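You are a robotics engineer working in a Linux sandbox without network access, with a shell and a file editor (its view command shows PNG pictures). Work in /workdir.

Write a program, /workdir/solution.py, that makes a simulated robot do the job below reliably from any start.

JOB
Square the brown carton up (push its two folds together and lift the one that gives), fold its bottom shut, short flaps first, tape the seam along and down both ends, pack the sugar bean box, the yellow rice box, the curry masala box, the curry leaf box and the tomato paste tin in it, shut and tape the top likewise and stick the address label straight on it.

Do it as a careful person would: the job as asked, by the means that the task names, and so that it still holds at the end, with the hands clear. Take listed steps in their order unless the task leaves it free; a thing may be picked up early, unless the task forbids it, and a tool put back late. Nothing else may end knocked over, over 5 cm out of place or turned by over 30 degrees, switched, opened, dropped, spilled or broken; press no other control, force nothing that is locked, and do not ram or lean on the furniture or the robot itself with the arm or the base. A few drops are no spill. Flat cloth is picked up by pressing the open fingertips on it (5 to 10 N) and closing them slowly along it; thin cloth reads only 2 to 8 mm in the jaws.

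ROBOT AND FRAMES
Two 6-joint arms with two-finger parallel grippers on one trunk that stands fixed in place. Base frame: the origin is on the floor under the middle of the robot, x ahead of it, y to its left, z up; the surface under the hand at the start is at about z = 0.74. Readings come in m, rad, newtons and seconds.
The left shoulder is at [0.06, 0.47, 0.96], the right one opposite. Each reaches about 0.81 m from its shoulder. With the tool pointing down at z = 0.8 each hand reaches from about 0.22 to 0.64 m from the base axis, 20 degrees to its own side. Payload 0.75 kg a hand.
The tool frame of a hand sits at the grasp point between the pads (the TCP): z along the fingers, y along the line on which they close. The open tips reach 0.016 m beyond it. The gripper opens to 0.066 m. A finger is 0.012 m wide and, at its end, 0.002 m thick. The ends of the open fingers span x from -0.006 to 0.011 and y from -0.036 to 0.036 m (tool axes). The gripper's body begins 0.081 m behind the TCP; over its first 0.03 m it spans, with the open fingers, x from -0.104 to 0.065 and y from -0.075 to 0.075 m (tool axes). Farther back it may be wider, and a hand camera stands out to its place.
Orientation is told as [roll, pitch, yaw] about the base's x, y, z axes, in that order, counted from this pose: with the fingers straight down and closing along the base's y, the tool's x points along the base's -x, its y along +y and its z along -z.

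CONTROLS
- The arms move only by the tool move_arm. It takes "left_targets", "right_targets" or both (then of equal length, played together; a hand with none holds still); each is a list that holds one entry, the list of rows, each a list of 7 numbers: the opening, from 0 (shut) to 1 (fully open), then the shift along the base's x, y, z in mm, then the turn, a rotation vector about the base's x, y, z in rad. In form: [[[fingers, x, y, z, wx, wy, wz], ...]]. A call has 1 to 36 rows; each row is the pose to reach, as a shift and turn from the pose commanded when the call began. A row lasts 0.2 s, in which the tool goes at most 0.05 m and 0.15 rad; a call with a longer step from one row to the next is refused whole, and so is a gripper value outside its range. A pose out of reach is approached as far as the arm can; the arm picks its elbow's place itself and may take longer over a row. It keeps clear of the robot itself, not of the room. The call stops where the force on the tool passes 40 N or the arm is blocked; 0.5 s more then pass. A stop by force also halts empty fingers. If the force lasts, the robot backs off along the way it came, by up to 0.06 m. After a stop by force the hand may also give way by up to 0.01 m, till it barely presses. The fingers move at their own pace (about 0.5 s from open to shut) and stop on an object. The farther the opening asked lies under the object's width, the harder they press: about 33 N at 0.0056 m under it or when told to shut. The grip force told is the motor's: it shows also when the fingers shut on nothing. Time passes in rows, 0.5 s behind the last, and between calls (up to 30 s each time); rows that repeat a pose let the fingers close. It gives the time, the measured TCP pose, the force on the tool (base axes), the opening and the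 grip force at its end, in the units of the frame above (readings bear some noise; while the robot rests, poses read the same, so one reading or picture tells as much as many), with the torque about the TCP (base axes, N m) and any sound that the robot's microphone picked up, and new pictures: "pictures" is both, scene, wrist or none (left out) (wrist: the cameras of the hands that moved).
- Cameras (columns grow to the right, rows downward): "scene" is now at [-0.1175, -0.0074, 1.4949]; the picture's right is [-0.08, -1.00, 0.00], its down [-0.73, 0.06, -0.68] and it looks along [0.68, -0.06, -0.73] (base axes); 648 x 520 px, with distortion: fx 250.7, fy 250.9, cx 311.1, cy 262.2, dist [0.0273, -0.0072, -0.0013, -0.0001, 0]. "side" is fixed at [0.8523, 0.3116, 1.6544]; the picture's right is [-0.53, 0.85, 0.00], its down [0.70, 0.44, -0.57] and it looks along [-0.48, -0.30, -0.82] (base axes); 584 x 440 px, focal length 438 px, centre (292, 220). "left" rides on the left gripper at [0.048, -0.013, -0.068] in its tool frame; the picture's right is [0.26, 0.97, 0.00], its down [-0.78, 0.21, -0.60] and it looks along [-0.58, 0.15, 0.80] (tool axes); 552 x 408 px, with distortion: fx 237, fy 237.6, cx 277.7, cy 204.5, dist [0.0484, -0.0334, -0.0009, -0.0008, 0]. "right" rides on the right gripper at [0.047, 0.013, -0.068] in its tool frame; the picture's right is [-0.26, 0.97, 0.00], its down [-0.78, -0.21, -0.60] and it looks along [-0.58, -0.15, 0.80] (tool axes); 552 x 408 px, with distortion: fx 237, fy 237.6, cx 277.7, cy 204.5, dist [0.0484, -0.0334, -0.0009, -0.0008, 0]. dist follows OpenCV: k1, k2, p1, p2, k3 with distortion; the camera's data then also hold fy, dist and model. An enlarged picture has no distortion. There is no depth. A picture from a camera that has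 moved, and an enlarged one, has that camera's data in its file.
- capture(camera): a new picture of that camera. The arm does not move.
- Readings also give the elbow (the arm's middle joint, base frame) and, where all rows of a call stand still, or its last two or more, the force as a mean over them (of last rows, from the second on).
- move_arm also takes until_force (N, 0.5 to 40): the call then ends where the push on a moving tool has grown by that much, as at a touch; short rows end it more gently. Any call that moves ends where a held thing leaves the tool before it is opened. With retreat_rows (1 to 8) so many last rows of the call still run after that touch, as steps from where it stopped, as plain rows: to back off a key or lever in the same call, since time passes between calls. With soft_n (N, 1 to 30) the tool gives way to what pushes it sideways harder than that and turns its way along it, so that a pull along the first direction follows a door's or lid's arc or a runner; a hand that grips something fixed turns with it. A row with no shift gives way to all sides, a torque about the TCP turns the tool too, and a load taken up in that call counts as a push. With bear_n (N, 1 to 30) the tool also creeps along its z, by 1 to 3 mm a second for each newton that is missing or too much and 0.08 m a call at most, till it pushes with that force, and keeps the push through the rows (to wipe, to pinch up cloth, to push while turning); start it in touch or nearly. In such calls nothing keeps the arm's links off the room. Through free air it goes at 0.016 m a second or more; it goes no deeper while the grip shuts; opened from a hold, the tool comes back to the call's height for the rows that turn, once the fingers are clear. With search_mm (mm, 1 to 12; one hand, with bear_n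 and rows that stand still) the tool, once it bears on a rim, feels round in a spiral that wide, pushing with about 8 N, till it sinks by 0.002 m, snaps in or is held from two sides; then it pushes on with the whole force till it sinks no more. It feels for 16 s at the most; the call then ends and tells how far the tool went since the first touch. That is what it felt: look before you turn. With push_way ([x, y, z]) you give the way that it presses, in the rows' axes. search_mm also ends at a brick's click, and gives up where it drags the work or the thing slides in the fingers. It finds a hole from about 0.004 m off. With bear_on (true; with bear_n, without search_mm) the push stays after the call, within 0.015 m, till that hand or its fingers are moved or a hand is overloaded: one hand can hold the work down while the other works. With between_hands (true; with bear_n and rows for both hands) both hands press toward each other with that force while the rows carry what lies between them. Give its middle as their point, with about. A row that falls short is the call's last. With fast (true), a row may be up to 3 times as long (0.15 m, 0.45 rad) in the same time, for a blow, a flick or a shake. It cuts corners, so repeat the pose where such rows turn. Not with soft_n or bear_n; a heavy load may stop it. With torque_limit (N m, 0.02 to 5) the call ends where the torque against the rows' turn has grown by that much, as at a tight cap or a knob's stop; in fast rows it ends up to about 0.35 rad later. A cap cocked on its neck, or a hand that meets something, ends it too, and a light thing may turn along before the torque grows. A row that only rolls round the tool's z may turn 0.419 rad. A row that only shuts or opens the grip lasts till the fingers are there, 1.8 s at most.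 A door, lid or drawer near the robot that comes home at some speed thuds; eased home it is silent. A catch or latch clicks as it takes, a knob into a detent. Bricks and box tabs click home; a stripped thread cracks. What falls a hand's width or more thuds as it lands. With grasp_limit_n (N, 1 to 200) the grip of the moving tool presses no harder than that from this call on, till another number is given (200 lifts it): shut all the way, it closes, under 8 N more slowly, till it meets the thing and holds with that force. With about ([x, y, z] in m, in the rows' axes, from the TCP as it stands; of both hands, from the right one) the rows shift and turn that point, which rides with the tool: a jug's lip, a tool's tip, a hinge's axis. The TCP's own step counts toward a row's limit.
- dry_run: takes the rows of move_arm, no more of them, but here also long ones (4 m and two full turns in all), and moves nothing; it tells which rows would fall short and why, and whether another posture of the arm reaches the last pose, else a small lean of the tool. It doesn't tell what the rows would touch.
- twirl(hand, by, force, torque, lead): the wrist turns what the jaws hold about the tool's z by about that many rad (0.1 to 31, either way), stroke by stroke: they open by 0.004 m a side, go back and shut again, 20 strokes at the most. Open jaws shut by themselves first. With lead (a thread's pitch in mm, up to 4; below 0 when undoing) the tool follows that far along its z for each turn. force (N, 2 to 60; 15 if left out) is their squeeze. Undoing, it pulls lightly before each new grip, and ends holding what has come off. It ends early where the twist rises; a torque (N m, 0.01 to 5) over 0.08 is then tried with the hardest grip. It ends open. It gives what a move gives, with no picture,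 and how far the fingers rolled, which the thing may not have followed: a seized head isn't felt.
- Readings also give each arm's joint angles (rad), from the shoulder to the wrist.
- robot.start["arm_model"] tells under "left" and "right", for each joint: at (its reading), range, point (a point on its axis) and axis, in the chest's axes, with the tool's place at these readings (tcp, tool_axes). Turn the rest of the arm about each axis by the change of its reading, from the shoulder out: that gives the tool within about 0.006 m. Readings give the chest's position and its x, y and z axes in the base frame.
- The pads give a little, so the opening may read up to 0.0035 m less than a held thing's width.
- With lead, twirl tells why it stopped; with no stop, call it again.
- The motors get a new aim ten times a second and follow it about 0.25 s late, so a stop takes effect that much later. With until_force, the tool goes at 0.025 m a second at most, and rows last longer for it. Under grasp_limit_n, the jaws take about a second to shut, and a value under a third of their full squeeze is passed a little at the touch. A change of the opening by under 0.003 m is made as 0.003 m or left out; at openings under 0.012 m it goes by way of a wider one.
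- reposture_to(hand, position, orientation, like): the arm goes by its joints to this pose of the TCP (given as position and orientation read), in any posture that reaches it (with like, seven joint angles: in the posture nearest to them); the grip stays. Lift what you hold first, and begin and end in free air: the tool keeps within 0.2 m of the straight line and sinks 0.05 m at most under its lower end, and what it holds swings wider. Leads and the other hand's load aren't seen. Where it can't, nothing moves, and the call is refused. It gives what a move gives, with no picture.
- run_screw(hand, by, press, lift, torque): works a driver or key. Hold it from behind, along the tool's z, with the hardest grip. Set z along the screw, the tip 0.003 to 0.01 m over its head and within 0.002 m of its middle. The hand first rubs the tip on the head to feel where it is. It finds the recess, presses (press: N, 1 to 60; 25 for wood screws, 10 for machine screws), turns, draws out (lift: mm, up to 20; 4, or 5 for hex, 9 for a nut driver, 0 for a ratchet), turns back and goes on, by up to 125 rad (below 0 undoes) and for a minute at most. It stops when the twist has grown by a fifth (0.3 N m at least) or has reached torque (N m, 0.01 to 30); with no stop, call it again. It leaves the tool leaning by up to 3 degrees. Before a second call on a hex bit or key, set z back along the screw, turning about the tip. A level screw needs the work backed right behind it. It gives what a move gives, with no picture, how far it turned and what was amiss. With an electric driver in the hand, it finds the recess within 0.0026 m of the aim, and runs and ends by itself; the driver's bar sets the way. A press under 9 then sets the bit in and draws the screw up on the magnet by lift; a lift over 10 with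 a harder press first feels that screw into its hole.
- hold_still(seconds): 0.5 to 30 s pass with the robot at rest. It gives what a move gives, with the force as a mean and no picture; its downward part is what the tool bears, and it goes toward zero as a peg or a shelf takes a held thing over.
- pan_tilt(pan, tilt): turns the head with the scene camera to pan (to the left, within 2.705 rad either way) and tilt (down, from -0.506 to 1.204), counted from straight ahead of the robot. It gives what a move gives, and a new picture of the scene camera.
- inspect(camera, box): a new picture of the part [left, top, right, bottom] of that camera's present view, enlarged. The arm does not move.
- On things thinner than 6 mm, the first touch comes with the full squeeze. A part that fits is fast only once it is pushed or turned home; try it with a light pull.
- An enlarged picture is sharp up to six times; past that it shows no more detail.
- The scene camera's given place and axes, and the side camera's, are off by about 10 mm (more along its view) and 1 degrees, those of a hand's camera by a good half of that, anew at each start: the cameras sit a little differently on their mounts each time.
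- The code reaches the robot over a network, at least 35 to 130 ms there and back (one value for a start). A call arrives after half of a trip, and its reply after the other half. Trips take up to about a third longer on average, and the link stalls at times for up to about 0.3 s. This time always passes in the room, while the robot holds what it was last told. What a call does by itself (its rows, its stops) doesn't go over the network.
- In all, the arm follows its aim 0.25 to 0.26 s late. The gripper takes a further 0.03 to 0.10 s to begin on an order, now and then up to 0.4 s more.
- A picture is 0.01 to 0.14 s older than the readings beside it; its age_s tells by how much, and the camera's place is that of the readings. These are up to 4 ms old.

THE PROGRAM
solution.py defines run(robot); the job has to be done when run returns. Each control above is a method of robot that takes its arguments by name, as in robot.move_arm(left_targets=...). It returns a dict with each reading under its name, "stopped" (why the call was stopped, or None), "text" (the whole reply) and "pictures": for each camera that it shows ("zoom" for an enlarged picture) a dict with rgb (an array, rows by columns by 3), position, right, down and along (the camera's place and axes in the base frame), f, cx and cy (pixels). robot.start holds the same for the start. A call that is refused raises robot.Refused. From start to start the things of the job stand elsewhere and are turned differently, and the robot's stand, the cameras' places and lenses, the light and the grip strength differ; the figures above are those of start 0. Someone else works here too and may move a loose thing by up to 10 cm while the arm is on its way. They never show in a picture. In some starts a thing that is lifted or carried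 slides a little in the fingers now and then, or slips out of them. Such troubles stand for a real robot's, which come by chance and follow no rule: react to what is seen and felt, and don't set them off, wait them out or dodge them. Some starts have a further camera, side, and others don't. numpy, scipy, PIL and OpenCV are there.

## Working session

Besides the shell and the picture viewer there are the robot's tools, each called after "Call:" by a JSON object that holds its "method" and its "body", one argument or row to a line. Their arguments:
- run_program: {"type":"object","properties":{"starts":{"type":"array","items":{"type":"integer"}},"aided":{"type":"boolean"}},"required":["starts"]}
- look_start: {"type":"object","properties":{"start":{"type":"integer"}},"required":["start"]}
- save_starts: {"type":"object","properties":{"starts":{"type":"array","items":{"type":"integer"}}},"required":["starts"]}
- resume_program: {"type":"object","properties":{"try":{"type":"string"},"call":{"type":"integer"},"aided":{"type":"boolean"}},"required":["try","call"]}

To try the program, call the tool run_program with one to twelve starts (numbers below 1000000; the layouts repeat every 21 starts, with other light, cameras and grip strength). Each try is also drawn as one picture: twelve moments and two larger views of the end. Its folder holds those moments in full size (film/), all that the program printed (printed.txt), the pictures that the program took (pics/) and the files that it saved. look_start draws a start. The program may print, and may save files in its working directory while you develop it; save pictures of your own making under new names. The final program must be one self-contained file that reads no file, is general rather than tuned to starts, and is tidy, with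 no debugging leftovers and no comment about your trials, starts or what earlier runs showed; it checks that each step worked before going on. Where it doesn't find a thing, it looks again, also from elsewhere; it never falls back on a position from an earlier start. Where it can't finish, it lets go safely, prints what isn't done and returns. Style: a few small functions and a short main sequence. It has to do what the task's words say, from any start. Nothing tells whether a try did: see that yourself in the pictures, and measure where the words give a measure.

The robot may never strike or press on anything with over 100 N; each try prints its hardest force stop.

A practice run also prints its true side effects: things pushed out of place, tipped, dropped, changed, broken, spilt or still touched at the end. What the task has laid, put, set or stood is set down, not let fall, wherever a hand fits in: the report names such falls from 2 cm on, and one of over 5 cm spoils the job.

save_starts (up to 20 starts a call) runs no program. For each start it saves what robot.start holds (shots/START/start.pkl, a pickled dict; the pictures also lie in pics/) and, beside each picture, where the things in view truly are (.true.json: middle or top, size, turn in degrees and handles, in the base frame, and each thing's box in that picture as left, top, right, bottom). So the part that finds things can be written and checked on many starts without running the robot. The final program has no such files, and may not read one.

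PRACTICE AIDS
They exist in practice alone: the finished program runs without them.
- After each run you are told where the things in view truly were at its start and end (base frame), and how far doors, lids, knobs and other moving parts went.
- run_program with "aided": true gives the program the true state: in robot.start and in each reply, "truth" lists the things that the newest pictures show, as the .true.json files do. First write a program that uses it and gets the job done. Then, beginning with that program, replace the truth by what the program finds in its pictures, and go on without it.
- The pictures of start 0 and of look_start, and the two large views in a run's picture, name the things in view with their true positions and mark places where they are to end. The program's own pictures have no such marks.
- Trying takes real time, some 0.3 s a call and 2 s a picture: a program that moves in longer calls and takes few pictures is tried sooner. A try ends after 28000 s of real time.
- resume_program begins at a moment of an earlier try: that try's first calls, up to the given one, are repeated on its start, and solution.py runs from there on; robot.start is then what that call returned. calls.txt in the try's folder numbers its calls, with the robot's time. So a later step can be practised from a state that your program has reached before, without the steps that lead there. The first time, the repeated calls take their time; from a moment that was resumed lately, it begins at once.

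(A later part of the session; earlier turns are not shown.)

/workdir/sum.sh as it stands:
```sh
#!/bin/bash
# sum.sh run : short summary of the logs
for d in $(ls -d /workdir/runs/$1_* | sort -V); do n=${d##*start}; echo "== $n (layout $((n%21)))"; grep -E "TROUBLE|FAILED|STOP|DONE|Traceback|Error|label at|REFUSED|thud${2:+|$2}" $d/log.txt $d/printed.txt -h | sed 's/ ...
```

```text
truly, at the start (base frame, m): brown carton middle [0.37, -0.054, 0.742], turned -84.0 degrees; sugar bean box middle [0.46, 0.331, 0.761], turned -103.0 degrees; brown carton inside top [0.325, -0.058, 0.828], turned -84.0 degrees; yellow rice box middle [0.296, 0.207, 0.761], turned -29.0 degrees; curry masala box middle [0.44, 0.176, 0.755], turned 24.0 degrees; curry leaf box middle [0.283, 0.305, 0.754], turned -5.0 degrees; tomato paste tin middle [0.26, -0.394, 0.759], turned -61.0 degrees; address label middle [0.645, 0.067, 0.815], turned -51.0 degrees; brown carton left wall middle [0.366, -0.019, 0.749], turned to 2.0 degrees (shut 90.0, open 0.0); brown carton front bottom flap middle [0.276, -0.063, 0.742], turned to 0.0 degrees (shut 90.0, open 0.0); brown carton left bottom flap middle [0.277, -0.028, 0.749], turned to 0.0 degrees (shut 90.0, open 0.0); brown carton back wall middle [0.386, -0.223, 0.752], turned to 178.0 degrees (shut 90.0, open 0.0); brown carton back bottom flap middle [0.293, -0.232, 0.752], turned to 0.0 degrees (shut 90.0, open 0.0); brown carton front top flap middle [0.463, -0.045, 0.742], turned to 0.0 degrees (shut 90.0, open 0.0); brown carton left top flap middle [0.456, -0.01, 0.749], turned to 0.0 degrees (shut 90.0, open 0.0); brown carton back top flap middle [0.479, -0.214, 0.752], turned to 0.0 degrees (shut 90.0, open 0.0)
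truly, at the end (base frame, m): brown carton middle [0.345, -0.13, 0.876], turned -21.0 degrees; sugar bean box middle [0.46, 0.331, 0.761], turned -103.0 degrees; brown carton inside top [0.376, -0.05, 0.921], turned -21.0 degrees; yellow rice box middle [0.296, 0.207, 0.761], turned -29.0 degrees; curry masala box middle [0.44, 0.176, 0.755], turned 24.0 degrees; curry leaf box middle [0.283, 0.305, 0.754], turned -5.0 degrees; tomato paste tin middle [0.26, -0.394, 0.759], turned -61.0 degrees; address label middle [0.645, 0.067, 0.815], turned -51.0 degrees; brown carton left bottom flap middle [0.305, -0.024, 0.922], turned to 91.4 degrees (shut 90.0, open 0.0); brown carton left wall middle [0.266, -0.007, 0.876], turned to 87.7 degrees (shut 90.0, open 0.0); brown carton front bottom flap middle [0.36, -0.09, 0.928], turned to 89.4 degrees (shut 90.0, open 0.0); brown carton back bottom flap middle [0.398, -0.011, 0.927], turned to 90.3 degrees (shut 90.0, open 0.0); brown carton back wall middle [0.413, 0.029, 0.876], turned to 92.3 degrees (shut 90.0, open 0.0); brown carton right bottom flap middle [0.453, -0.078, 0.923], turned to 90.9 degrees (shut 90.0, open 0.0); brown carton left top flap middle [0.266, -0.007, 0.787], turned to -0.0 degrees (shut 90.0, open 0.0); brown carton front top flap middle [0.346, -0.129, 0.783], turned to 2.5 degrees (shut 90.0, open 0.0)
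truly, parts that move: brown carton left wall turns from 90 (shut) to 0 (open) degrees: 2 at the start, 2 to 135 on the way, 87.7 at the end; brown carton front bottom flap turns from 90 (shut) to 0 (open) degrees: 0 at the start, -0.2 to 90.3 on the way, 89.4 at the end; brown carton left bottom flap turns from 90 (shut) to 0 (open) degrees: 0 at the start, -2.8 to 151.3 on the way, 91.4 at the end; brown carton back wall turns from 90 (shut) to 0 (open) degrees: 178 at the start, 45 to 178 on the way, 92.3 at the end; brown carton back bottom flap turns from 90 (shut) to 0 (open) degrees: 0 at the start, -1.1 to 90.3 on the way, 90.3 at the end; brown carton front top flap turns from 90 (shut) to 0 (open) degrees: 0 at the start, 0 to 2.5 on the way, 2.5 at the end; brown carton left top flap turns from 90 (shut) to 0 (open) degrees: 0 at the start, 0 to 0 on the way, -0 at the end; brown carton back top flap turns from 90 (shut) to 0 (open) degrees: 0 at the start, 0 to 1.5 on the way, 1.2 at the end
FAILED shutting and taping the bottom the right hand cannot reach [0.57 0.   0.81]

start 63: the program ran to its end; ended at 977 s after 550 calls; force stops 2, the hardest at 55 N; side effects: none; picture: runs/086_start63/film.png
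truly, at the start (base frame, m): brown carton middle [0.35, -0.03, 0.742], turned -81.0 degrees; sugar bean box middle [0.329, 0.158, 0.761], turned 20.0 degrees; brown carton inside top [0.306, -0.037, 0.828], turned -81.0 degrees; yellow rice box middle [0.282, 0.334, 0.761], turned -127.0 degrees; curry masala box middle [0.521, 0.071, 0.755], turned 15.0 degrees; curry leaf box middle [0.45, 0.199, 0.754], turned -3.0 degrees; tomato paste tin middle [0.252, -0.398, 0.759], turned -117.0 degrees; address label middle [0.581, 0.266, 0.815], turned -123.0 degrees; brown carton left wall middle [0.344, 0.005, 0.749], turned to 2.0 degrees (shut 90.0, open 0.0); brown carton back wall middle [0.378, -0.197, 0.752], turned to 178.0 degrees (shut 90.0, open 0.0); brown carton front bottom flap middle [0.257, -0.045, 0.742], turned to 0.0 degrees (shut 90.0, open 0.0); brown carton left bottom flap middle [0.255, -0.01, 0.749], turned to 0.0 degrees (shut 90.0, open 0.0); brown carton back bottom flap middle [0.285, -0.213, 0.752], turned to 0.0 degrees (shut 90.0, open 0.0); brown carton front top flap middle [0.442, -0.014, 0.742], turned to 0.0 degrees (shut 90.0, open 0.0); brown carton left top flap middle [0.433, 0.02, 0.749], turned to 0.0 degrees (shut 90.0, open 0.0); brown carton right wall middle [0.383, -0.232, 0.745], turned to 2.0 degrees (shut 90.0, open 0.0)
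truly, at the end (base frame, m): brown carton middle [0.353, -0.113, 0.792], turned 159.0 degrees; sugar bean box middle [0.316, -0.008, 0.768], turned 69.0 degrees; brown carton inside top [0.385, -0.032, 0.748], turned 159.0 degrees; yellow rice box middle [0.381, -0.04, 0.764], turned -111.0 degrees; curry masala box middle [0.309, -0.012, 0.804], turned -109.0 degrees; curry leaf box middle [0.382, -0.003, 0.799], turned -112.0 degrees; tomato paste tin middle [0.355, -0.077, 0.804], turned -48.0 degrees; address label middle [0.391, 0.007, 0.845], turned -111.0 degrees; red tape gun middle [0.438, -0.389, 0.769], turned 15.0 degrees; brown carton front top flap middle [0.369, -0.073, 0.843], turned to 89.9 degrees (shut 90.0, open 0.0); label feeder middle [0.603, 0.251, 0.777], turned -123.0 degrees; brown carton left top flap middle [0.455, -0.061, 0.839], turned to 90.0 degrees (shut 90.0, open 0.0)
truly, parts that move: brown carton left wall turns from 90 (shut) to 0 (open) degrees: 2 at the start, 2 to 135 on the way, 88.1 at the end; brown carton back wall turns from 90 (shut) to 0 (open) degrees: 178 at the start, 45 to 178 on the way, 91.9 at the end; brown carton front bottom flap turns from 90 (shut) to 0 (open) degrees: 0 at the start, -0.9 to 90.3 on the way, 90 at the end; brown carton left bottom flap turns from 90 (shut) to 0 (open) degrees: 0 at the start, -2.7 to 152.6 on the way, 89.7 at the end; brown carton back bottom flap turns from 90 (shut) to 0 (open) degrees: 0 at the start, -1.5 to 90.3 on the way, 90 at the end; brown carton front top flap turns from 90 (shut) to 0 (open) degrees: 0 at the start, -64.1 to 90.3 on the way, 89.9 at the end; brown carton left top flap turns from 90 (shut) to 0 (open) degrees: 0 at the start, 0 to 144.7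 on the way, 90 at the end; brown carton right wall turns from 90 (shut) to 0 (open) degrees: 2 at the start, 2 to 135 on the way, 88.1 at the end

start 64: the program ran to its end; ended at 977 s after 526 calls; force stops 0; side effects: none; picture: runs/086_start64/film.png
truly, at the start (base frame, m): brown carton middle [0.426, 0.125, 0.742], turned -90.0 degrees; sugar bean box middle [0.341, 0.315, 0.761], turned 0.0 degrees; brown carton inside top [0.381, 0.125, 0.828], turned -90.0 degrees; yellow rice box middle [0.427, 0.456, 0.761], turned -118.0 degrees; curry masala box middle [0.52, 0.301, 0.755], turned -105.0 degrees; curry leaf box middle [0.601, 0.196, 0.754], turned -74.0 degrees; tomato paste tin middle [0.321, -0.235, 0.759], turned -90.0 degrees; address label middle [0.641, 0.35, 0.815], turned -90.0 degrees; brown carton back bottom flap middle [0.332, -0.045, 0.752], turned to 0.0 degrees (shut 90.0, open 0.0); brown carton left bottom flap middle [0.336, 0.16, 0.749], turned to 0.0 degrees (shut 90.0, open 0.0); brown carton right bottom flap middle [0.336, -0.08, 0.745], turned to -0.0 degrees (shut 90.0, open 0.0); brown carton left wall middle [0.426, 0.16, 0.749], turned to 2.0 degrees (shut 90.0, open 0.0); brown carton back wall middle [0.426, -0.045, 0.752], turned to 178.0 degrees (shut 90.0, open 0.0); brown carton front bottom flap middle [0.332, 0.125, 0.742], turned to 0.0 degrees (shut 90.0, open 0.0); brown carton right wall middle [0.426, -0.08, 0.745], turned to 2.0 degrees (shut 90.0, open 0.0); brown carton left top flap middle [0.516, 0.16, 0.749], turned to 0.0 degrees (shut 90.0, open 0.0)
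truly, at the end (base frame, m): brown carton middle [0.362, -0.118, 0.792], turned 160.0 degrees; sugar bean box middle [0.324, -0.015, 0.768], turned 71.0 degrees; brown carton inside top [0.393, -0.037, 0.748], turned 160.0 degrees; curry masala box middle [0.324, -0.013, 0.804], turned 71.0 degrees; curry leaf box middle [0.394, -0.009, 0.801], turned 70.0 degrees; tomato paste tin middle [0.367, -0.081, 0.805], turned -169.0 degrees; address label middle [0.401, 0.005, 0.845], turned -109.0 degrees; red tape gun middle [0.472, -0.281, 0.769], turned 9.0 degrees; brown carton front top flap middle [0.377, -0.077, 0.843], turned to 90.1 degrees (shut 90.0, open 0.0); brown carton left top flap middle [0.463, -0.064, 0.839], turned to 90.8 degrees (shut 90.0, open 0.0); label feeder middle [0.667, 0.35, 0.777], turned -90.0 degrees
truly, parts that move: brown carton back bottom flap turns from 90 (shut) to 0 (open) degrees: 0 at the start, -1.5 to 90.3 on the way, 90 at the end; brown carton left bottom flap turns from 90 (shut) to 0 (open) degrees: 0 at the start, -1.7 to 152.8 on the way, 89.7 at the end; brown carton right bottom flap turns from 90 (shut) to 0 (open) degrees: -0 at the start, -1.4 to 150.9 on the way, 89.7 at the end; brown carton left wall turns from 90 (shut) to 0 (open) degrees: 2 at the start, 2 to 94.6 on the way, 87.8 at the end; brown carton back wall turns from 90 (shut) to 0 (open) degrees: 178 at the start, 45 to 178 on the way, 92.2 at the end; brown carton front bottom flap turns from 90 (shut) to 0 (open) degrees: 0 at the start, -0.7 to 90.3 on the way, 90 at the end; brown carton right wall turns from 90 (shut) to 0 (open) degrees: 2 at the start, 2 to 135 on the way, 87.8 at the end; brown carton left top flap turns from 90 (shut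) to 0 (open) degrees: 0 at the start, 0 to 151.3 on the way, 90.8 at the end

start 65: the program ran to its end; ended at 979 s after 551 calls; force stops 0; side effects: none; picture: runs/086_start65/film.png
truly, at the start (base frame, m): sugar bean box middle [0.286, 0.218, 0.761], turned 17.0 degrees; brown carton inside top [0.317, -0.018, 0.828], turned -81.0 degrees; yellow rice box middle [0.464, 0.317, 0.761], turned -90.0 degrees; curry masala box middle [0.504, 0.194, 0.755], turned -90.0 degrees; curry leaf box middle [0.293, 0.375, 0.754], turned 109.0 degrees; tomato paste tin middle [0.293, -0.354, 0.759], turned -59.0 degrees; address label middle [0.635, 0.08, 0.815], turned -104.0 degrees; brown carton left bottom flap middle [0.266, 0.009, 0.749], turned to 0.0 degrees (shut 90.0, open 0.0); brown carton front bottom flap middle [0.268, -0.027, 0.742], turned to 0.0 degrees (shut 90.0, open 0.0); brown carton left wall middle [0.355, 0.024, 0.749], turned to 2.0 degrees (shut 90.0, open 0.0); brown carton back bottom flap middle [0.296, -0.194, 0.752], turned to 0.0 degrees (shut 90.0, open 0.0); brown carton back wall middle [0.389, -0.179, 0.752], turned to 178.0 degrees (shut 90.0, open 0.0); brown carton left top flap middle [0.444, 0.038, 0.749], turned to 0.0 degrees (shut 90.0, open 0.0); brown carton front top flap middle [0.453, 0.004, 0.742], turned to 0.0 degrees (shut 90.0, open 0.0); brown carton right bottom flap middle [0.306, -0.228, 0.745], turned to -0.0 degrees (shut 90.0, open 0.0); brown carton right wall middle [0.394, -0.214, 0.745], turned to 2.0 degrees (shut 90.0, open 0.0)
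truly, at the end (base frame, m): brown carton middle [0.358, -0.113, 0.792], turned 158.0 degrees; sugar bean box middle [0.322, -0.002, 0.768], turned 69.0 degrees; brown carton inside top [0.39, -0.033, 0.748], turned 158.0 degrees; yellow rice box middle [0.392, -0.033, 0.764], turned -110.0 degrees; curry masala box middle [0.315, -0.005, 0.804], turned -108.0 degrees; curry leaf box middle [0.391, -0.007, 0.799], turned -111.0 degrees; tomato paste tin middle [0.363, -0.075, 0.804], turned 9.0 degrees; address label middle [0.399, 0.009, 0.845], turned -111.0 degrees; red tape gun middle [0.386, -0.474, 0.769], turned -8.0 degrees; brown carton front top flap middle [0.374, -0.073, 0.843], turned to 90.1 degrees (shut 90.0, open 0.0); leaflet middle [0.676, -0.334, 0.873], turned -86.0 degrees; brown carton left top flap middle [0.46, -0.062, 0.839], turned to 90.1 degrees (shut 90.0, open 0.0)
truly, parts that move: brown carton left bottom flap turns from 90 (shut) to 0 (open) degrees: 0 at the start, -1.8 to 152.2 on the way, 89.7 at the end; brown carton front bottom flap turns from 90 (shut) to 0 (open) degrees: 0 at the start, -1.2 to 90.3 on the way, 90 at the end; brown carton left wall turns from 90 (shut) to 0 (open) degrees: 2 at the start, 2 to 135 on the way, 87.9 at the end; brown carton back bottom flap turns from 90 (shut) to 0 (open) degrees: 0 at the start, -1.5 to 90.3 on the way, 90 at the end; brown carton back wall turns from 90 (shut) to 0 (open) degrees: 178 at the start, 45 to 178 on the way, 92.1 at the end; brown carton left top flap turns from 90 (shut) to 0 (open) degrees: 0 at the start, 0 to 149.3 on the way, 90.1 at the end; brown carton front top flap turns from 90 (shut) to 0 (open) degrees: 0 at the start, -63.2 to 90.3 on the way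, 90.1 at the end; brown carton right bottom flap turns from 90 (shut) to 0 (open) degrees: -0 at the start, -1.7 to 151.2 on the way, 89.7 at the end

start 66: the program ran to its end; ended at 316 s after 187 calls; force stops 0; side effects: none; picture: runs/086_start66/film.png
truly, at the start (base frame, m): brown carton middle [0.309, 0.06, 0.742], turned -85.0 degrees; sugar bean box middle [0.284, 0.253, 0.761], turned 0.0 degrees; brown carton inside top [0.264, 0.055, 0.828], turned -85.0 degrees; yellow rice box middle [0.277, 0.369, 0.761], turned 44.0 degrees; curry masala box middle [0.401, 0.408, 0.755], turned 135.0 degrees; curry leaf box middle [0.447, 0.259, 0.754], turned 104.0 degrees; tomato paste tin middle [0.264, -0.303, 0.759], turned -68.0 degrees; address label middle [0.615, 0.319, 0.815], turned -59.0 degrees; brown carton left wall middle [0.305, 0.094, 0.749], turned to 2.0 degrees (shut 90.0, open 0.0); brown carton left bottom flap middle [0.216, 0.086, 0.749], turned to 0.0 degrees (shut 90.0, open 0.0); brown carton front bottom flap middle [0.215, 0.051, 0.742], turned to 0.0 degrees (shut 90.0, open 0.0); brown carton back wall middle [0.324, -0.11, 0.752], turned to 178.0 degrees (shut 90.0, open 0.0); brown carton left top flap middle [0.395, 0.103, 0.749], turned to 0.0 degrees (shut 90.0, open 0.0); brown carton front top flap middle [0.402, 0.068, 0.742], turned to 0.0 degrees (shut 90.0, open 0.0); brown carton back bottom flap middle [0.231, -0.118, 0.752], turned to 0.0 degrees (shut 90.0, open 0.0); brown carton back top flap middle [0.418, -0.101, 0.752], turned to 0.0 degrees (shut 90.0, open 0.0)
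truly, at the end (base frame, m): brown carton middle [0.379, -0.134, 0.876], turned -17.0 degrees; sugar bean box middle [0.284, 0.253, 0.761], turned 0.0 degrees; brown carton inside top [0.405, -0.051, 0.921], turned -17.0 degrees; yellow rice box middle [0.277, 0.369, 0.761], turned 44.0 degrees; curry masala box middle [0.401, 0.408, 0.755], turned 135.0 degrees; curry leaf box middle [0.447, 0.259, 0.754], turned 104.0 degrees; tomato paste tin middle [0.264, -0.303, 0.759], turned -68.0 degrees; address label middle [0.615, 0.319, 0.815], turned -59.0 degrees; brown carton front bottom flap middle [0.378, -0.134, 0.97], turned to -0.7 degrees (shut 90.0, open 0.0); red tape gun middle [0.494, -0.325, 0.769], turned 12.0 degrees; brown carton front top flap middle [0.379, -0.134, 0.783], turned to -0.1 degrees (shut 90.0, open 0.0); brown carton right bottom flap middle [0.484, -0.074, 0.915], turned to 101.2 degrees (shut 90.0, open 0.0); brown carton left bottom flap middle [0.332, -0.03, 0.915], turned to 100.5 degrees (shut 90.0, open 0.0); brown carton back bottom flap middle [0.437, 0.031, 0.97], turned to -1.4 degrees (shut 90.0, open 0.0); brown carton right wall middle [0.524, -0.088, 0.876], turned to 87.7 degrees (shut 90.0, open 0.0); label feeder middle [0.637, 0.332, 0.777], turned -59.0 degrees
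truly, parts that move: brown carton left wall turns from 90 (shut) to 0 (open) degrees: 2 at the start, 2 to 94.7 on the way, 87.7 at the end; brown carton left bottom flap turns from 90 (shut) to 0 (open) degrees: 0 at the start, -1.6 to 148.9 on the way, 100.5 at the end; brown carton front bottom flap turns from 90 (shut) to 0 (open) degrees: 0 at the start, -0.7 to 0.1 on the way, -0.7 at the end; brown carton back wall turns from 90 (shut) to 0 (open) degrees: 178 at the start, 45 to 178 on the way, 92.3 at the end; brown carton left top flap turns from 90 (shut) to 0 (open) degrees: 0 at the start, 0 to 0 on the way, 0 at the end; brown carton front top flap turns from 90 (shut) to 0 (open) degrees: 0 at the start, -0.1 to 1.5 on the way, -0.1 at the end; brown carton back bottom flap turns from 90 (shut) to 0 (open) degrees: 0 at the start, -1.5 to 0.2 on the way, -1.4 at the end; brown carton back top flap turns from 90 (shut) to 0 (open) degrees: 0 at the start, 0 to 0.3 on the way, 0.3 at the end
FAILED folding the short bottom flaps the short flaps sprang back

start 68: the program ran to its end; ended at 905 s after 500 calls; force stops 0; side effects: none; picture: runs/086_start68/film.png
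truly, at the start (base frame, m): brown carton middle [0.451, 0.085, 0.742], turned -81.0 degrees; sugar bean box middle [0.434, 0.272, 0.761], turned -175.0 degrees; brown carton inside top [0.407, 0.078, 0.828], turned -81.0 degrees; yellow rice box middle [0.271, 0.239, 0.761], turned -56.0 degrees; curry masala box middle [0.317, 0.415, 0.755], turned 169.0 degrees; curry leaf box middle [0.436, 0.432, 0.754], turned 42.0 degrees; tomato paste tin middle [0.244, -0.338, 0.759], turned -107.0 degrees; address label middle [0.675, 0.171, 0.815], turned -126.0 degrees; brown carton back bottom flap middle [0.384, -0.097, 0.752], turned to 0.0 degrees (shut 90.0, open 0.0); brown carton front bottom flap middle [0.358, 0.071, 0.742], turned to 0.0 degrees (shut 90.0, open 0.0); brown carton right bottom flap middle [0.393, -0.131, 0.745], turned to -0.0 degrees (shut 90.0, open 0.0); brown carton left bottom flap middle [0.357, 0.106, 0.749], turned to 0.0 degrees (shut 90.0, open 0.0); brown carton back wall middle [0.477, -0.083, 0.752], turned to 178.0 degrees (shut 90.0, open 0.0); brown carton right wall middle [0.482, -0.118, 0.745], turned to 2.0 degrees (shut 90.0, open 0.0); brown carton left wall middle [0.446, 0.12, 0.749], turned to 2.0 degrees (shut 90.0, open 0.0); brown carton left top flap middle [0.535, 0.133, 0.749], turned to 0.0 degrees (shut 90.0, open 0.0)
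truly, at the end (base frame, m): brown carton middle [0.363, -0.111, 0.792], turned 159.0 degrees; sugar bean box middle [0.321, -0.002, 0.768], turned -110.0 degrees; brown carton inside top [0.394, -0.03, 0.748], turned 159.0 degrees; yellow rice box middle [0.392, -0.034, 0.764], turned -110.0 degrees; curry masala box middle [0.319, -0.005, 0.804], turned 71.0 degrees; curry leaf box middle [0.397, -0.003, 0.799], turned -109.0 degrees; tomato paste tin middle [0.368, -0.071, 0.804], turned -38.0 degrees; address label middle [0.403, 0.014, 0.845], turned -110.0 degrees; red tape gun middle [0.43, -0.396, 0.769], turned 24.0 degrees; brown carton front top flap middle [0.378, -0.071, 0.843], turned to 90.1 degrees (shut 90.0, open 0.0); brown carton left top flap middle [0.464, -0.059, 0.839], turned to 90.0 degrees (shut 90.0, open 0.0)
truly, parts that move: brown carton back bottom flap turns from 90 (shut) to 0 (open) degrees: 0 at the start, -1.5 to 90.3 on the way, 90 at the end; brown carton front bottom flap turns from 90 (shut) to 0 (open) degrees: 0 at the start, -1.4 to 90.3 on the way, 90 at the end; brown carton right bottom flap turns from 90 (shut) to 0 (open) degrees: -0 at the start, -2.3 to 148.3 on the way, 89.7 at the end; brown carton left bottom flap turns from 90 (shut) to 0 (open) degrees: 0 at the start, 0 to 152.3 on the way, 89.7 at the end; brown carton back wall turns from 90 (shut) to 0 (open) degrees: 178 at the start, 45 to 178 on the way, 92.2 at the end; brown carton right wall turns from 90 (shut) to 0 (open) degrees: 2 at the start, 2 to 135 on the way, 87.8 at the end; brown carton left wall turns from 90 (shut) to 0 (open) degrees: 2 at the start, 2 to 94.3 on the way, 87.8 at the end; brown carton left top flap turns from 90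 (shut) to 0 (open) degrees: 0 at the start, 0 to 147.2 on the way, 90 at the end
```

```bash
cd /workdir && cp -r src tmp/src_086 && ./sum.sh 086 '' 14
```

```text
== 41 (layout 20)
[53] REFUSED reposture_to it found no way there; nothing moved
[83] TROUBLE the curry masala box was not where it had been seen set_aside:1947 pick:1894
[252] TROUBLE the roller did not get over the edge tape_shut:1648 start_tape:1588 climb_edge:1573
[254] TROUBLE the left hand cannot reach [0.47 0.08 0.93] tape_shut:1644 fold_long:1334 see_at_work:1704 carry_by_walls:1686 reach:395
[256] TROUBLE the left hand cannot reach [0.47 0.08 0.93] tape_shut:1644 fold_long:1334 see_at_work:1704 carry_by_walls:1686 reach:395
FAILED shutting and taping the bottom the left hand cannot reach [0.47 0.08 0.93]
FAILED shutting and taping the bottom the left hand cannot reach [0.47 0.08 0.93]
== 46 (layout 4)
[98] TROUBLE the carton did not open attempt:1181 raise_fold:1161
[145] TROUBLE the carton did not open attempt:1181 raise_fold:1161
[332]  STOP stopped in row 3 (right hand): the force on the tool passed its limit at 47 N 
[399] TROUBLE the sugar bean box was not where it had been seen put_in:1955 pick:1894
[460]  STOP stopped in row 9 (left hand): the force on the tool passed its limit at 48 N 
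[469] TROUBLE stopped in row 9 (left hand): the force on the tool passed its limit at 48 N 
[534]  STOP stopped in row 13 (right hand): the arm was blocked (hand on something outside)
[534] TROUBLE stopped in row 13 (right hand): the arm was blocked (hand on something outside); the commanded pose is now the fold_top:1358 release:129
[602]  STOP stopped in row 4 (right hand): the arm was blocked
[605]  STOP stopped in row 4 (right hand): the force on the tool passed its limit at 45 N 
[611]  STOP stopped in row 3 (right hand): the force on the tool passed its limit at 57 N 
[614] TROUBLE stopped in row 4 (right hand): the arm was blocked tape_shut:1648 start_tape:1586 roll:1554 to:1549
[679]  STOP stopped in row 5 (right hand): the arm was blocked
[680]  STOP stopped in row 5 (right hand): the arm was blocked
== 48 (layout 6)
[192]  STOP stopped in row 4 (right hand): the force on the tool passed its limit at 40 N 
[193]  STOP stopped in row 7 (right hand): the arm was blocked
[194]  STOP stopped in row 5 (right hand): the arm was blocked
[195]  STOP stopped in row 7 (right hand): the arm was blocked
[196]  STOP stopped in row 6 (right hand): the arm was blocked
[203] TROUBLE stopped in row 4 (right hand): the force on the tool passed its limit at 40 N 
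[236] TROUBLE the right hand cannot reach [0.57 0.   0.81] take:1486 bring:1450 turn_over:1443 lead_by_handle:1422 reach:395
[252] TROUBLE the right hand cannot reach [ 0.57 -0.01  0.81] take:1486 bring:1450 turn_over:1443 lead_by_handle:1422 reach:395
[268] TROUBLE the right hand cannot reach [ 0.57 -0.01  0.81] take:1486 bring:1450 turn_over:1443 lead_by_handle:1422 reach:395
[269] TROUBLE the right hand cannot reach [ 0.57 -0.01  0.81] tape_shut:1646
[306] TROUBLE the right hand cannot reach [ 0.57 -0.02  0.81] take:1486 bring:1450 turn_over:1443 lead_by_handle:1422 reach:395
[322] TROUBLE the right hand cannot reach [ 0.57 -0.02  0.81] take:1486 bring:1450 turn_over:1443 lead_by_handle:1422 reach:395
[338] TROUBLE the right hand cannot reach [0.57 0.   0.81] take:1486 bring:1450 turn_over:1443 lead_by_handle:1422 reach:395
[339] TROUBLE the right hand cannot reach [0.57 0.   0.81] tape_shut:1646
== 57 (layout 15)
[216]  STOP stopped in row 5 (right hand): the arm was blocked
[228] TROUBLE stopped in row 5 (right hand): the arm was blocked tape_shut:1648 start_tape:1586 roll:1554 to:1549
[364]  STOP stopped in row 2 (left hand): the force on the tool passed its limit at 48 N 
[373] TROUBLE stopped in row 2 (left hand): the force on the tool passed its limit at 48 N 
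[386]  STOP stopped in row 6 (left hand): the held thing left the tool
[386] TROUBLE stopped in row 6 (left hand): the held thing left the tool put_in:1955 pick:1906
[428]  STOP stopped in row 1 (left hand): the force on the tool passed its limit at 40 N 
[428] TROUBLE stopped in row 1 (left hand): the force on the tool passed its limit at 40 N 
[462] TROUBLE the yellow rice box was not where it had been seen put_in:1955 pick:1894
[505] TROUBLE the yellow rice box was not found put_in:1955 pick:1879 seek:1868 seek:891
[543] TROUBLE the yellow rice box was not found put_in:1955 pick:1879 seek:1868 seek:891
[581] TROUBLE the yellow rice box was not found put_in:1955 pick:1879 seek:1868 seek:891
[582] TROUBLE the yellow rice box was not found pack:1972
FAILED packing the goods the yellow rice box was not found
== 58 (layout 16)
[319] TROUBLE the tape does not hold the flaps tape_shut:1658 check_tape:1632
[356]  STOP stopped in row 4 (right hand): the force on the tool passed its limit at 40 N 
[357]  STOP stopped in row 7 (right hand): the arm was blocked
[358]  STOP stopped in row 5 (right hand): the arm was blocked
[359]  STOP stopped in row 8 (right hand): the arm was blocked
[372] TROUBLE stopped in row 4 (right hand): the force on the tool passed its limit at 40 N 
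[409]  STOP stopped in row 4 (right hand): the force on the tool passed its limit at 40 N 
[422] TROUBLE stopped in row 4 (right hand): the force on the tool passed its limit at 40 N 
FAILED shutting and taping the bottom stopped in row 4 (right hand): the force on the tool passed its limit at 40 N 
FAILED shutting and taping the bottom stopped in row 4 (right hand): the force on the tool passed its limit at 40 N 
== 59 (layout 17)
[95] TROUBLE the tomato paste tin was not found attempt:1178 make_room:1098 look:1861 seek:1868 seek:891
[399] TROUBLE the curry leaf box was not where it had been seen put_in:1955 pick:1894
[459] TROUBLE the tomato paste tin was not found put_in:1955 pick:1879 seek:1868 seek:891
[497] TROUBLE the tomato paste tin was not found put_in:1955 pick:1879 seek:1868 seek:891
label at (array([0.0001, 0.0439]), np.float64(0.1)) 1.0
DONE
== 61 (layout 19)
label at (array([0.0009, 0.0418]), np.float64(-0.1)) 1.0
DONE
== 63 (layout 0)
[199] TROUBLE the short flaps sprang back fold_short:1318
[282]  STOP stopped in row 3 (right hand): the force on the tool passed its limit at 47 N 
[508]  STOP stopped in row 3 (right hand): the force on the tool passed its limit at 55 N 
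label at (array([0.003 , 0.0386]), np.float64(0.1)) 1.0
DONE
== 64 (layout 1)
[295] TROUBLE the sugar bean box was not where it had been seen put_in:1955 pick:1894
label at (array([-0.0012,  0.0422]), np.float64(0.4)) 1.0
DONE
== 65 (layout 2)
label at (array([0.0006, 0.0419]), np.float64(0.6)) 1.0
DONE
== 66 (layout 3)
[162] TROUBLE the short flaps sprang back fold_short:1318
[174] TROUBLE the short flaps sprang back fold_short:1318
[186] TROUBLE the short flaps sprang back fold_short:1318
FAILED folding the short bottom flaps the short flaps sprang back
FAILED folding the short bottom flaps the short flaps sprang back
== 68 (layout 5)
label at (array([0.001 , 0.0441]), np.float64(0.4)) 1.0
DONE
```

```bash
cd /workdir && cat src/d_erect.py
```

```text
# ---------------------------------------------------------------- squaring up

WORKING_YAW = np.radians(160)
WORKING_POSE = vec(*SPOT[:2], WORKING_YAW)


def nail(arm, at, u, lean=16):
    """The pose that sets the edge of the shut fingertips against a fold of the lying carton."""
    n = np.cross(Z, u)
    return by_tip(at, facing(rot(n, arm.side * lean) @ -Z, n, arm.side * u), 0.011)


def nail_of(p, R):
    return p + R @ vec(0.011, 0, TIP)


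def at_fold(arm, pose, out, up, lean=16, ahead=-0.02):
    """The nail pose so far beyond one fold of the flat carton, and above the table."""
    return nail(arm, on_table([vec(arm.side * (0.205 + out), ahead, up)], pose)[0], heading(pose[2]), lean)


def on_sheet(arm, pose, up=0.013):
    """The pose that presses on the flat carton; only upright fingers touch it with their rubber."""
    return at_fold(arm, pose, -0.05, up, 3, -0.036)


def beside_fold(arm, pose):
    return at_fold(arm, pose, 0.01, 0.001)


def plan_squaring(rig, bench, pose):
    """Where to slide the flat carton so that both hands have room at its folds, and which goods are then in the way."""
    hands = [at_fold(arm, vec(0, 0, 0), *place) for arm, *place in (
        (rig.right, 0.012, 0), (rig.left, 0.012, 0), (rig.left, -0.017, 0.012, 25), (rig.left, -0.045, 0.027, 33))]
    hands = np.concatenate([p - TABLE * Z + hand_points(0) @ R.T for p, R in hands])
    hands, sheet = hands[hands[:, 2] < 0.09], lattice((-0.205, 0.205), (-0.137, 0.137), (0.005, 0.005), step=0.025)
    limit = max(on_table([sheet], pose)[0][:, 0].max(), 0.53)
    fixed = np.array([*on_table(FEEDER, bench.label), *on_table(GUN, bench.gun.pose)])
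    in_working_place = {thing for thing, at in bench.goods.items() if clearance(filling(thing, at), WORKING_PLACE) < 0}

    def judge(goal):
        way = [on_table([sheet], pose + t * (goal - pose))[0] for t in (0.3, 0.6, 1) if (goal != pose).any()]
        points = np.concatenate(on_table([hands], goal) + way)
        goods = {thing for thing, at in bench.goods.items() if clearance(points, solid(thing.size, at)[None]) < 0.004}
        ahead, touches = 0.205 * np.cos(goal[2]), [(beside_fold, goal)] + [(on_sheet, pose), (on_sheet, goal)] * bool(way)
        margin = min(arm.margin(joints_for(arm.side, *touch(arm, at))) for arm in rig.arms for touch, at in touches)
        cost = (sum(1 + thing.round for thing in goods - in_working_place) + 4 * moved(pose, goal, 0.2) + 0.2 * bool(way)
                - 300 * min(clearance(points, fixed), 0.01) + 100 * max(points[:, 0].max() - limit, 0) * bool(way)
                + 100 * max(0.35 - goal[0] - ahead, 0) + 50 * max(0.31 - goal[0] + ahead, 0) + 20 * (margin < 0.15))
        return cost, goal, goods | in_working_place

    shifts = itertools.product(np.arange(-2, 5) * 0.02, np.arange(-2, 7) * 0.02, np.radians(range(-15, 16, 5)))
    return min((judge(pose + shift) for shift in shifts), key=lambda plan: plan[0])[1:]


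def touch_down(job, pose, touch):
    """Set both hands down on or beside the flat carton; slanting towards the shoulder keeps the joints' friction low."""
    rig = job.rig
    ends = {arm: touch(arm, pose) for arm in rig.arms}
    ways = {arm: [(p + rise * Z + 0.008 * arm.outward(p), R) for rise in (0.07, 0.011)] for arm, (p, R) in ends.items()}
    for arm in rig.arms:
        rig.reach(arm, ways[arm] + [ends[arm]], 0, height=0.95)
    if not still_flat(job.eyes, pose):
        raise Failed('the carton has been moved')
    rig.move({arm: way[1:] for arm, way in ways.items()}, speed=0.06)
    rig.move({arm: [end] for arm, end in ends.items()}, speed=0.02)
    rig.show('down')  #D
    if any(arm.lag(-Z) > 0.0065 for arm in rig.arms):
        raise Failed('the fingers did not get down to the carton')


def slide_flat(job, pose, goal):
    """Press lightly on the flat carton and slide it along the table."""
    rig = job.rig
    touch_down(job, pose, on_sheet)
    rig.move({arm: [on_sheet(arm, at, 0.008 + arm.lag(-Z)) for at in (pose, goal)] for arm in rig.arms}, speed=0.04)
    rig.show('slid')  #D
    rig.move({arm: [(arm.p + 0.05 * Z,)] for arm in rig.arms}, speed=0.06)
    rig.park()


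def make_room(job):
    """Move the goods that are in the way, and bring the flat carton to where it can be squared."""
    rig, bench = job.rig, job.bench
    bench.look()
    pose = locate_flat(job.eyes)[0]
    goal, goods = plan_squaring(rig, bench, pose)
    log('room', pose, goal - pose, [thing.name for thing in goods])  #D
    needed = [solid((0.41, 0.27, 0.1), pose), solid((0.52, 0.28, 0.1), goal), *WORKING_PLACE]
    for thing in filter(goods.__contains__, GOODS):
        rig.retry(lambda: bench.set_aside(thing, flat(pose), needed), tries=4)
    if moved(pose, goal, 0.2) > 0.005:
        slide_flat(job, pose, goal)
    job.carton = locate_flat(job.eyes, goal)[0]
    log('slid', job.carton - goal); rig.ang()  #D
    if moved(job.carton, goal, 0.2) > 0.025:
        raise Failed('the flat carton did not get to its place')


def push_folds(rig, u, push, height):
    """Press the folds together, each just where its two layers meet: the left hand stands and the right one pushes.

    The hands move one way only, since their joints' friction spoils small steps to and fro."""
    left, right = rig.arms
    stop, level = left.p - 0.002 * u, right.p[2] + height
    rig.move({right: [(right.p + (height + 0.011) * Z + 0.002 * u,), (right.p + (height + 0.004) * Z,)]}, speed=0.03)
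    for _ in range(16):
        log(round(left.lag(u), 4), round(right.lag(-u), 4), np.round([(left.p - stop) @ u, left.p[2] - stop[2], right.p[2] - level], 4), left.force, right.force)  #D
        missing, above = push - right.lag(-u), max(right.p[2] - level, 0) * (right.lag(-u) < 0.004)
        if missing < 0.001:
            return
        step = 0.0005 if above > 0.0015 else min(missing + 0.001, 0.006)
        rig.move({left: [(left.aim_p + max((stop - left.p) @ u, 0) * u,)], right: [(right.aim_p - step * u - above * Z,)]}, speed=0.03)
        if left.p[2] > stop[2] + 0.004 or right.p[2] > level + 0.006:
            break
    ease_off(rig, u)
    raise Failed('the fingers slid over the folds')


def ease_off(rig, u):
    rig.move({arm: [(arm.p + 0.006 * arm.side * u + 0.002 * Z,)] for arm in rig.arms}, speed=0.05)


def raise_fold(rig, u):
    """Lift the right fold and bend the walls past square, so that they spring back to it."""
    left, right = rig.arms
    stop, fold = nail_of(left.aim_p, left.aim_R), nail_of(right.p, right.R)
    back, push, span = left.lag(u), right.lag(-u), norm(left.p - right.p)

    def slope(degrees):
        return u * np.cos(np.radians(degrees)) + Z * np.sin(np.radians(degrees))

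    def pushing(d):
        slide = np.interp(d, (25, 85), (0, 0.05)) * u
        ease = np.interp(d, (15, 40), (0, 1)) * ((0.003 - back) * u + 0.001 * Z) + np.interp(d, (25, 85), (0, 0.032)) * slope(d)
        press = np.interp(d, (15, 40, 70, 85, 135), (push, 0.005, 0.006, 0.009, 0.008))
        corner = WIDTH * (slope(d) - slope(2)) - press * slope(np.interp(d, (0, 60, 85, 135), (0, 30, 75, 120)))
        return {left: nail(left, stop + slide + ease, u, np.interp(d, (15, 85), (16, 33))), right: nail(right, fold + slide + corner, u)}

    def bend(arms, angles, speed=0.06):
        rig.move({arm: [pushing(d)[arm] for d in angles] for arm in arms}, speed=speed, spin=0.4)

    bend(rig.arms, (6, 10, 15, 22, 28), speed=0.02)
    rig.show(f'28: {span - norm(left.p - right.p):.4f}'); rig.snap(); rig.ang()  #D
    if not 0.004 < span - norm(left.p - right.p) < 0.02:
        bend(rig.arms, (20, 12, 4))
        ease_off(rig, u)
        raise Failed('the carton did not open')
    bend(rig.arms, np.linspace(35, 87, 8))
    rig.show('87'); rig.snap(); rig.ang()  #D
    rig.shift(left, 0.08 * Z - 0.09 * u)
    rig.park(left)
    bend([right], np.linspace(94, 135, 6))
    rig.show('135', right); rig.snap(); rig.ang()  #D
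    rig.call('hold_still', seconds=12)
    bend([right], np.linspace(128, 100, 4))
    rig.shift(right, 0.06 * Z + 0.03 * u, speed=0.08)
    rig.park(right)


def square_up(job):
    pushes = iter(((0.018, 0.0083), (0.02, 0.0095), (0.02, 0.007), (0.021, 0.0083), (0.022, 0.0105)))

    def attempt():
        make_room(job)
        touch_down(job, job.carton, beside_fold)
        push_folds(job.rig, heading(job.carton[2]), *next(pushes))
        raise_fold(job.rig, heading(job.carton[2]))

    job.rig.retry(attempt, tries=5)
    job.see(tube, near=job.carton - 0.04 * heading(job.carton[2]))


def let_go(rig, *arms):
    """Open the fingers and draw them up off what they held."""
    rig.move({arm: [(None, None, 0.5)] for arm in arms}, hold=2)
    rig.move({arm: [(arm.aim_p + 0.06 * Z, tool(-Z, arm.aim_R[:, 1]))] for arm in arms}, speed=0.08)
    rig.park(*arms)


def plan_standing(rig, pose):
    """Both hands' ways from the short bottom flaps of the lying carton till it stands, and its pose then."""
    centre, yaw = vec(*pose[:2], TABLE), pose[2]
    u, n = heading(yaw), heading(yaw + np.pi / 2)

    def carried(arm, share, clear):
        Q = rot(Z, (-90 - np.degrees(yaw)) * share) @ rot(u, -90 * share)
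        up = clear + 0.136 * np.sin(share * np.pi / 2) + 0.0885 * np.cos(share * np.pi / 2)
        held = arm.side * u * (LENGTH + CARD) / 2 - 0.114 * n + min(0.035, pitch / 700) * Z
        return centre + (stand - centre) * share + up * Z + Q @ held, Q @ R

    steps = [(0, 0)] + [(share, 0.055 - 0.04 * share) for share in np.linspace(0, 1, 7)] + [(1, 0)]
    for x, pitch in itertools.product(np.arange(0.37, 0.26, -0.015), (33, 26, 20, 14)):
        stand, R = vec(x, -0.025, TABLE), facing(rot(u, -pitch) @ n, u)
        ways = {arm: [(carried(arm, 0, 0)[0] - 0.05 * R[:, 2], R)] + [carried(arm, *step) for step in steps] for arm in rig.arms}
        if all(arm.posture(way)[1] > 0.1 and all(clearance(p + HAND @ R.T, STAND[None]) > 0.006 for p, _ in way[:2])
               for arm, way in ways.items()):
            log('pitch', pitch, round(x, 3))  #D
            return ways, vec(*stand[:2], np.pi / 2)
    raise Failed('the lying carton is out of reach')


def carry_by_flaps(rig, ways):
    """Pinch a flap with each hand at the second pose of its way, follow the ways and let go; a stop is left to the next look."""
    for arm, way in ways.items():
        rig.reach(arm, way, 0.6)
    rig.pinch({arm: way[1:2] for arm, way in ways.items()}, CARD)
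    with contextlib.suppress(Failed):
        rig.move({arm: way[2:] for arm, way in ways.items()}, speed=0.1, spin=0.5)
    rig.show('carried'); rig.snap(); rig.ang()  #D
    let_go(rig, *ways)


def stand_up(job):
    """Pinch the short bottom flaps of the lying carton and stand it on its top flaps."""
    job.see(tube)
    ways, standing = plan_standing(job.rig, job.carton)
    carry_by_flaps(job.rig, ways)
    job.see(upturned, (0, 0), near=standing)


def turn_endwise(job):
    """Lift the upturned carton by its short flaps, clear of the table's edge, and turn it to the working place."""
    def way(arm, lean, side):
        def holding(share, clear):
            box = Box(job.carton[:3] + share * (WORKING_POSE - job.carton[:3]), RIMS[upturned])
            return box.at(-arm.side * (LENGTH + CARD) / 2, 0, 0.064 + clear), facing(lean * box.w - Z, box.m, side * box.w)

        p, R = holding(0, 0)
        return [(p - 0.05 * R[:, 2], R), (p, R)] + [holding(share, 0.014) for share in np.linspace(0, 1, 8)] + [holding(1, 0)]

    def best_way(arm):
        return max((way(arm, arm.side * lean, side) for lean in (0.3, 0.15, 0.45, 0, 0.6) for side in (arm.side, -arm.side)),
                   key=lambda poses: min(arm.posture(poses)[1], 0.2))

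    job.see(upturned, (0, 0))
    carry_by_flaps(job.rig, {arm: best_way(arm) for arm in job.rig.arms})
    job.see(upturned, (0, 0), near=WORKING_POSE)
    if moved(job.carton[:3], WORKING_POSE, 0.12) > 0.025:
        raise Failed('the carton did not get to the working place')


# ---------------------------------------------------------------- folding

RIMS = {upturned: 0.186, closing: 0.1025}


class Flap:
    """A flap of the standing carton: a point of its hinge, the outward way, and the tool's axes for each of its angles."""

    def __init__(self, hinge, out, axes, rest=0):
        self.hinge, self.out, self.axes, self.rest = hinge, out, axes, rest

    def pose(self, degrees, off=0.005):
        c, s, r = *heading(np.radians(degrees))[:2], np.interp(degrees, (55, 100), (0.07, 0.045))
        return by_tip(self.hinge + r * (c * Z - s * self.out) + off * (c * self.out + s * Z), self.axes(degrees), 0)

    def arc(self, first, last, count):
        return [self.pose(degrees) for degrees in np.linspace(first, last, count)]


def fold(rig, flaps, angle, seconds=0):
    """Fold flaps in, each with the shut fingers of one hand, and hold them."""
    ways = {arm: [flap.pose(flap.rest, 0.03)] + flap.arc(flap.rest, angle, 12) for arm, flap in flaps.items()}
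    for arm, way in ways.items():
        rig.reach(arm, way, 0, height=flaps[arm].hinge[2] + 0.13)
    rig.move(ways, speed=0.08)
    rig.snap(); rig.ang('held'); rig.show('', *flaps)  #D
    if any(norm(arm.aim_p - arm.p) > 0.028 for arm in flaps):
        release(rig, flaps, angle)
        raise Failed('a flap did not give way')
    if seconds:
        rig.call('hold_still', seconds=seconds)


def release(rig, flaps, angle):
    rig.move({arm: flap.arc(angle, 30, 6) + [(flap.pose(0)[0] + 0.04 * Z,)] for arm, flap in flaps.items()}, speed=0.1)


def far_flap(box, across=0.0):
    def axes(angle):
        lean = np.interp(angle, (0, 45, 90), (0.2, 0.33, 0.25)) * box.m - np.interp(angle, (0, 15, 45), (0.35, 0.3, 0)) * box.w
        return facing(-Z - lean, box.w, -box.m)

    return Flap(box.at(-LENGTH / 2, across, -0.004), -box.m, axes)


def long_flap(box, arm, along=0.0, rest=0):
    out = -arm.side * box.w
    return Flap(box.at(along) + WIDTH / 2 * out, out, lambda _: facing(-Z - 0.8 * out, box.m, out), rest)


def fold_short(job):
    """Bend both short bottom flaps far in, so that they spring back to level."""
    rig = job.rig
    see_at_work(job, upturned, (0, 0), (70, 0))
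    box = Box(job.carton, RIMS[upturned])
    near = Flap(box.at(LENGTH / 2, 0, -0.004), box.m,
                lambda angle: facing(-Z - np.interp(angle, (60, 130), (0.5, 0.1)) * box.m, box.w, box.m))
    flaps = {rig.left: near, rig.right: far_flap(box)}
    fold(rig, flaps, 162, 8)
    release(rig, flaps, 162)
    rig.park()
    if job.see(upturned, (95, 0), (45, 0))[0] < 75:
        raise Failed('the short flaps sprang back')


def hold_shut(rig, box):
    """Press both long flaps down near the near end, with one open finger of the left hand on each."""
    p, R = by_tip(box.at(0.08), facing(-Z - 0.3 * box.m, box.w, box.m), 0)
    rig.reach(rig.left, [(p + 0.08 * Z, R), (p, R)], 1.0, height=p[2] + 0.09)
    rig.go(rig.left, p - 0.014 * Z, speed=0.05)
    rig.show('hold', rig.left)  #D
    if not 0.008 < rig.left.lag(-Z) < 0.024:
        raise Failed('the long flaps did not come to lie flat')


def fold_long(job, shape):
    """Crease both long flaps down over the short ones, and hold them shut."""
    rig = job.rig
    see_at_work(job, shape, (95, 0), (95, 55), (90, 85))
    flaps = {arm: long_flap(Box(job.carton, RIMS[shape]), arm) for arm in rig.arms}
    fold(rig, flaps, 93, 8)
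    release(rig, flaps, 93)
    rig.park()
    if job.see(shape, (95, 55), (95, 15), (90, 85))[1] < 35:
        raise Failed('the long flaps sprang back')
    hold_shut(rig, Box(job.carton, RIMS[shape]))


def fold_top(job):
    """Shut the packed carton. The goods leave only the far flap room to be bent far in, so one hand always holds."""
    rig, (left, right) = job.rig, job.rig.arms
    splay = job.see(opened, (-35, -35))[::-1]
    box = Box(job.carton, RIMS[closing])
    far = far_flap(box, 0.015)
    near = Flap(box.at(LENGTH / 2, 0.028, -0.004), box.m,
                lambda angle: facing(-Z - np.interp(angle, (40, 90), (0.5, 0.2)) * box.m - 0.18 * box.w, box.m, -box.w))
    flaps = {arm: long_flap(box, arm, -0.02, rest) for arm, rest in zip(rig.arms, splay)}
    fold(rig, {left: near, right: far}, 95)
    rig.shift(left, -0.024 * Z, speed=0.04)
    rig.move({right: far.arc(105, 162, 6)}, speed=0.08)
    rig.snap(); rig.ang('far'); rig.show()  #D
    rig.call('hold_still', seconds=8)
    release(rig, {right: far}, 162)
    fold(rig, {right: flaps[right]}, 93)
    rig.shift(right, -0.014 * Z, speed=0.04)
    rig.snap(); rig.ang('right'); rig.show()  #D
    rig.shift(left, 0.12 * Z, speed=0.1)
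    fold(rig, {left: flaps[left]}, 96, 8)
    release(rig, {left: flaps[left]}, 96)
    hold_shut(rig, box)
    rig.snap(); rig.ang('shut')  #D
    rig.shift(right, 0.08 * Z - 0.06 * box.w, speed=0.1)
    rig.park(right)
```

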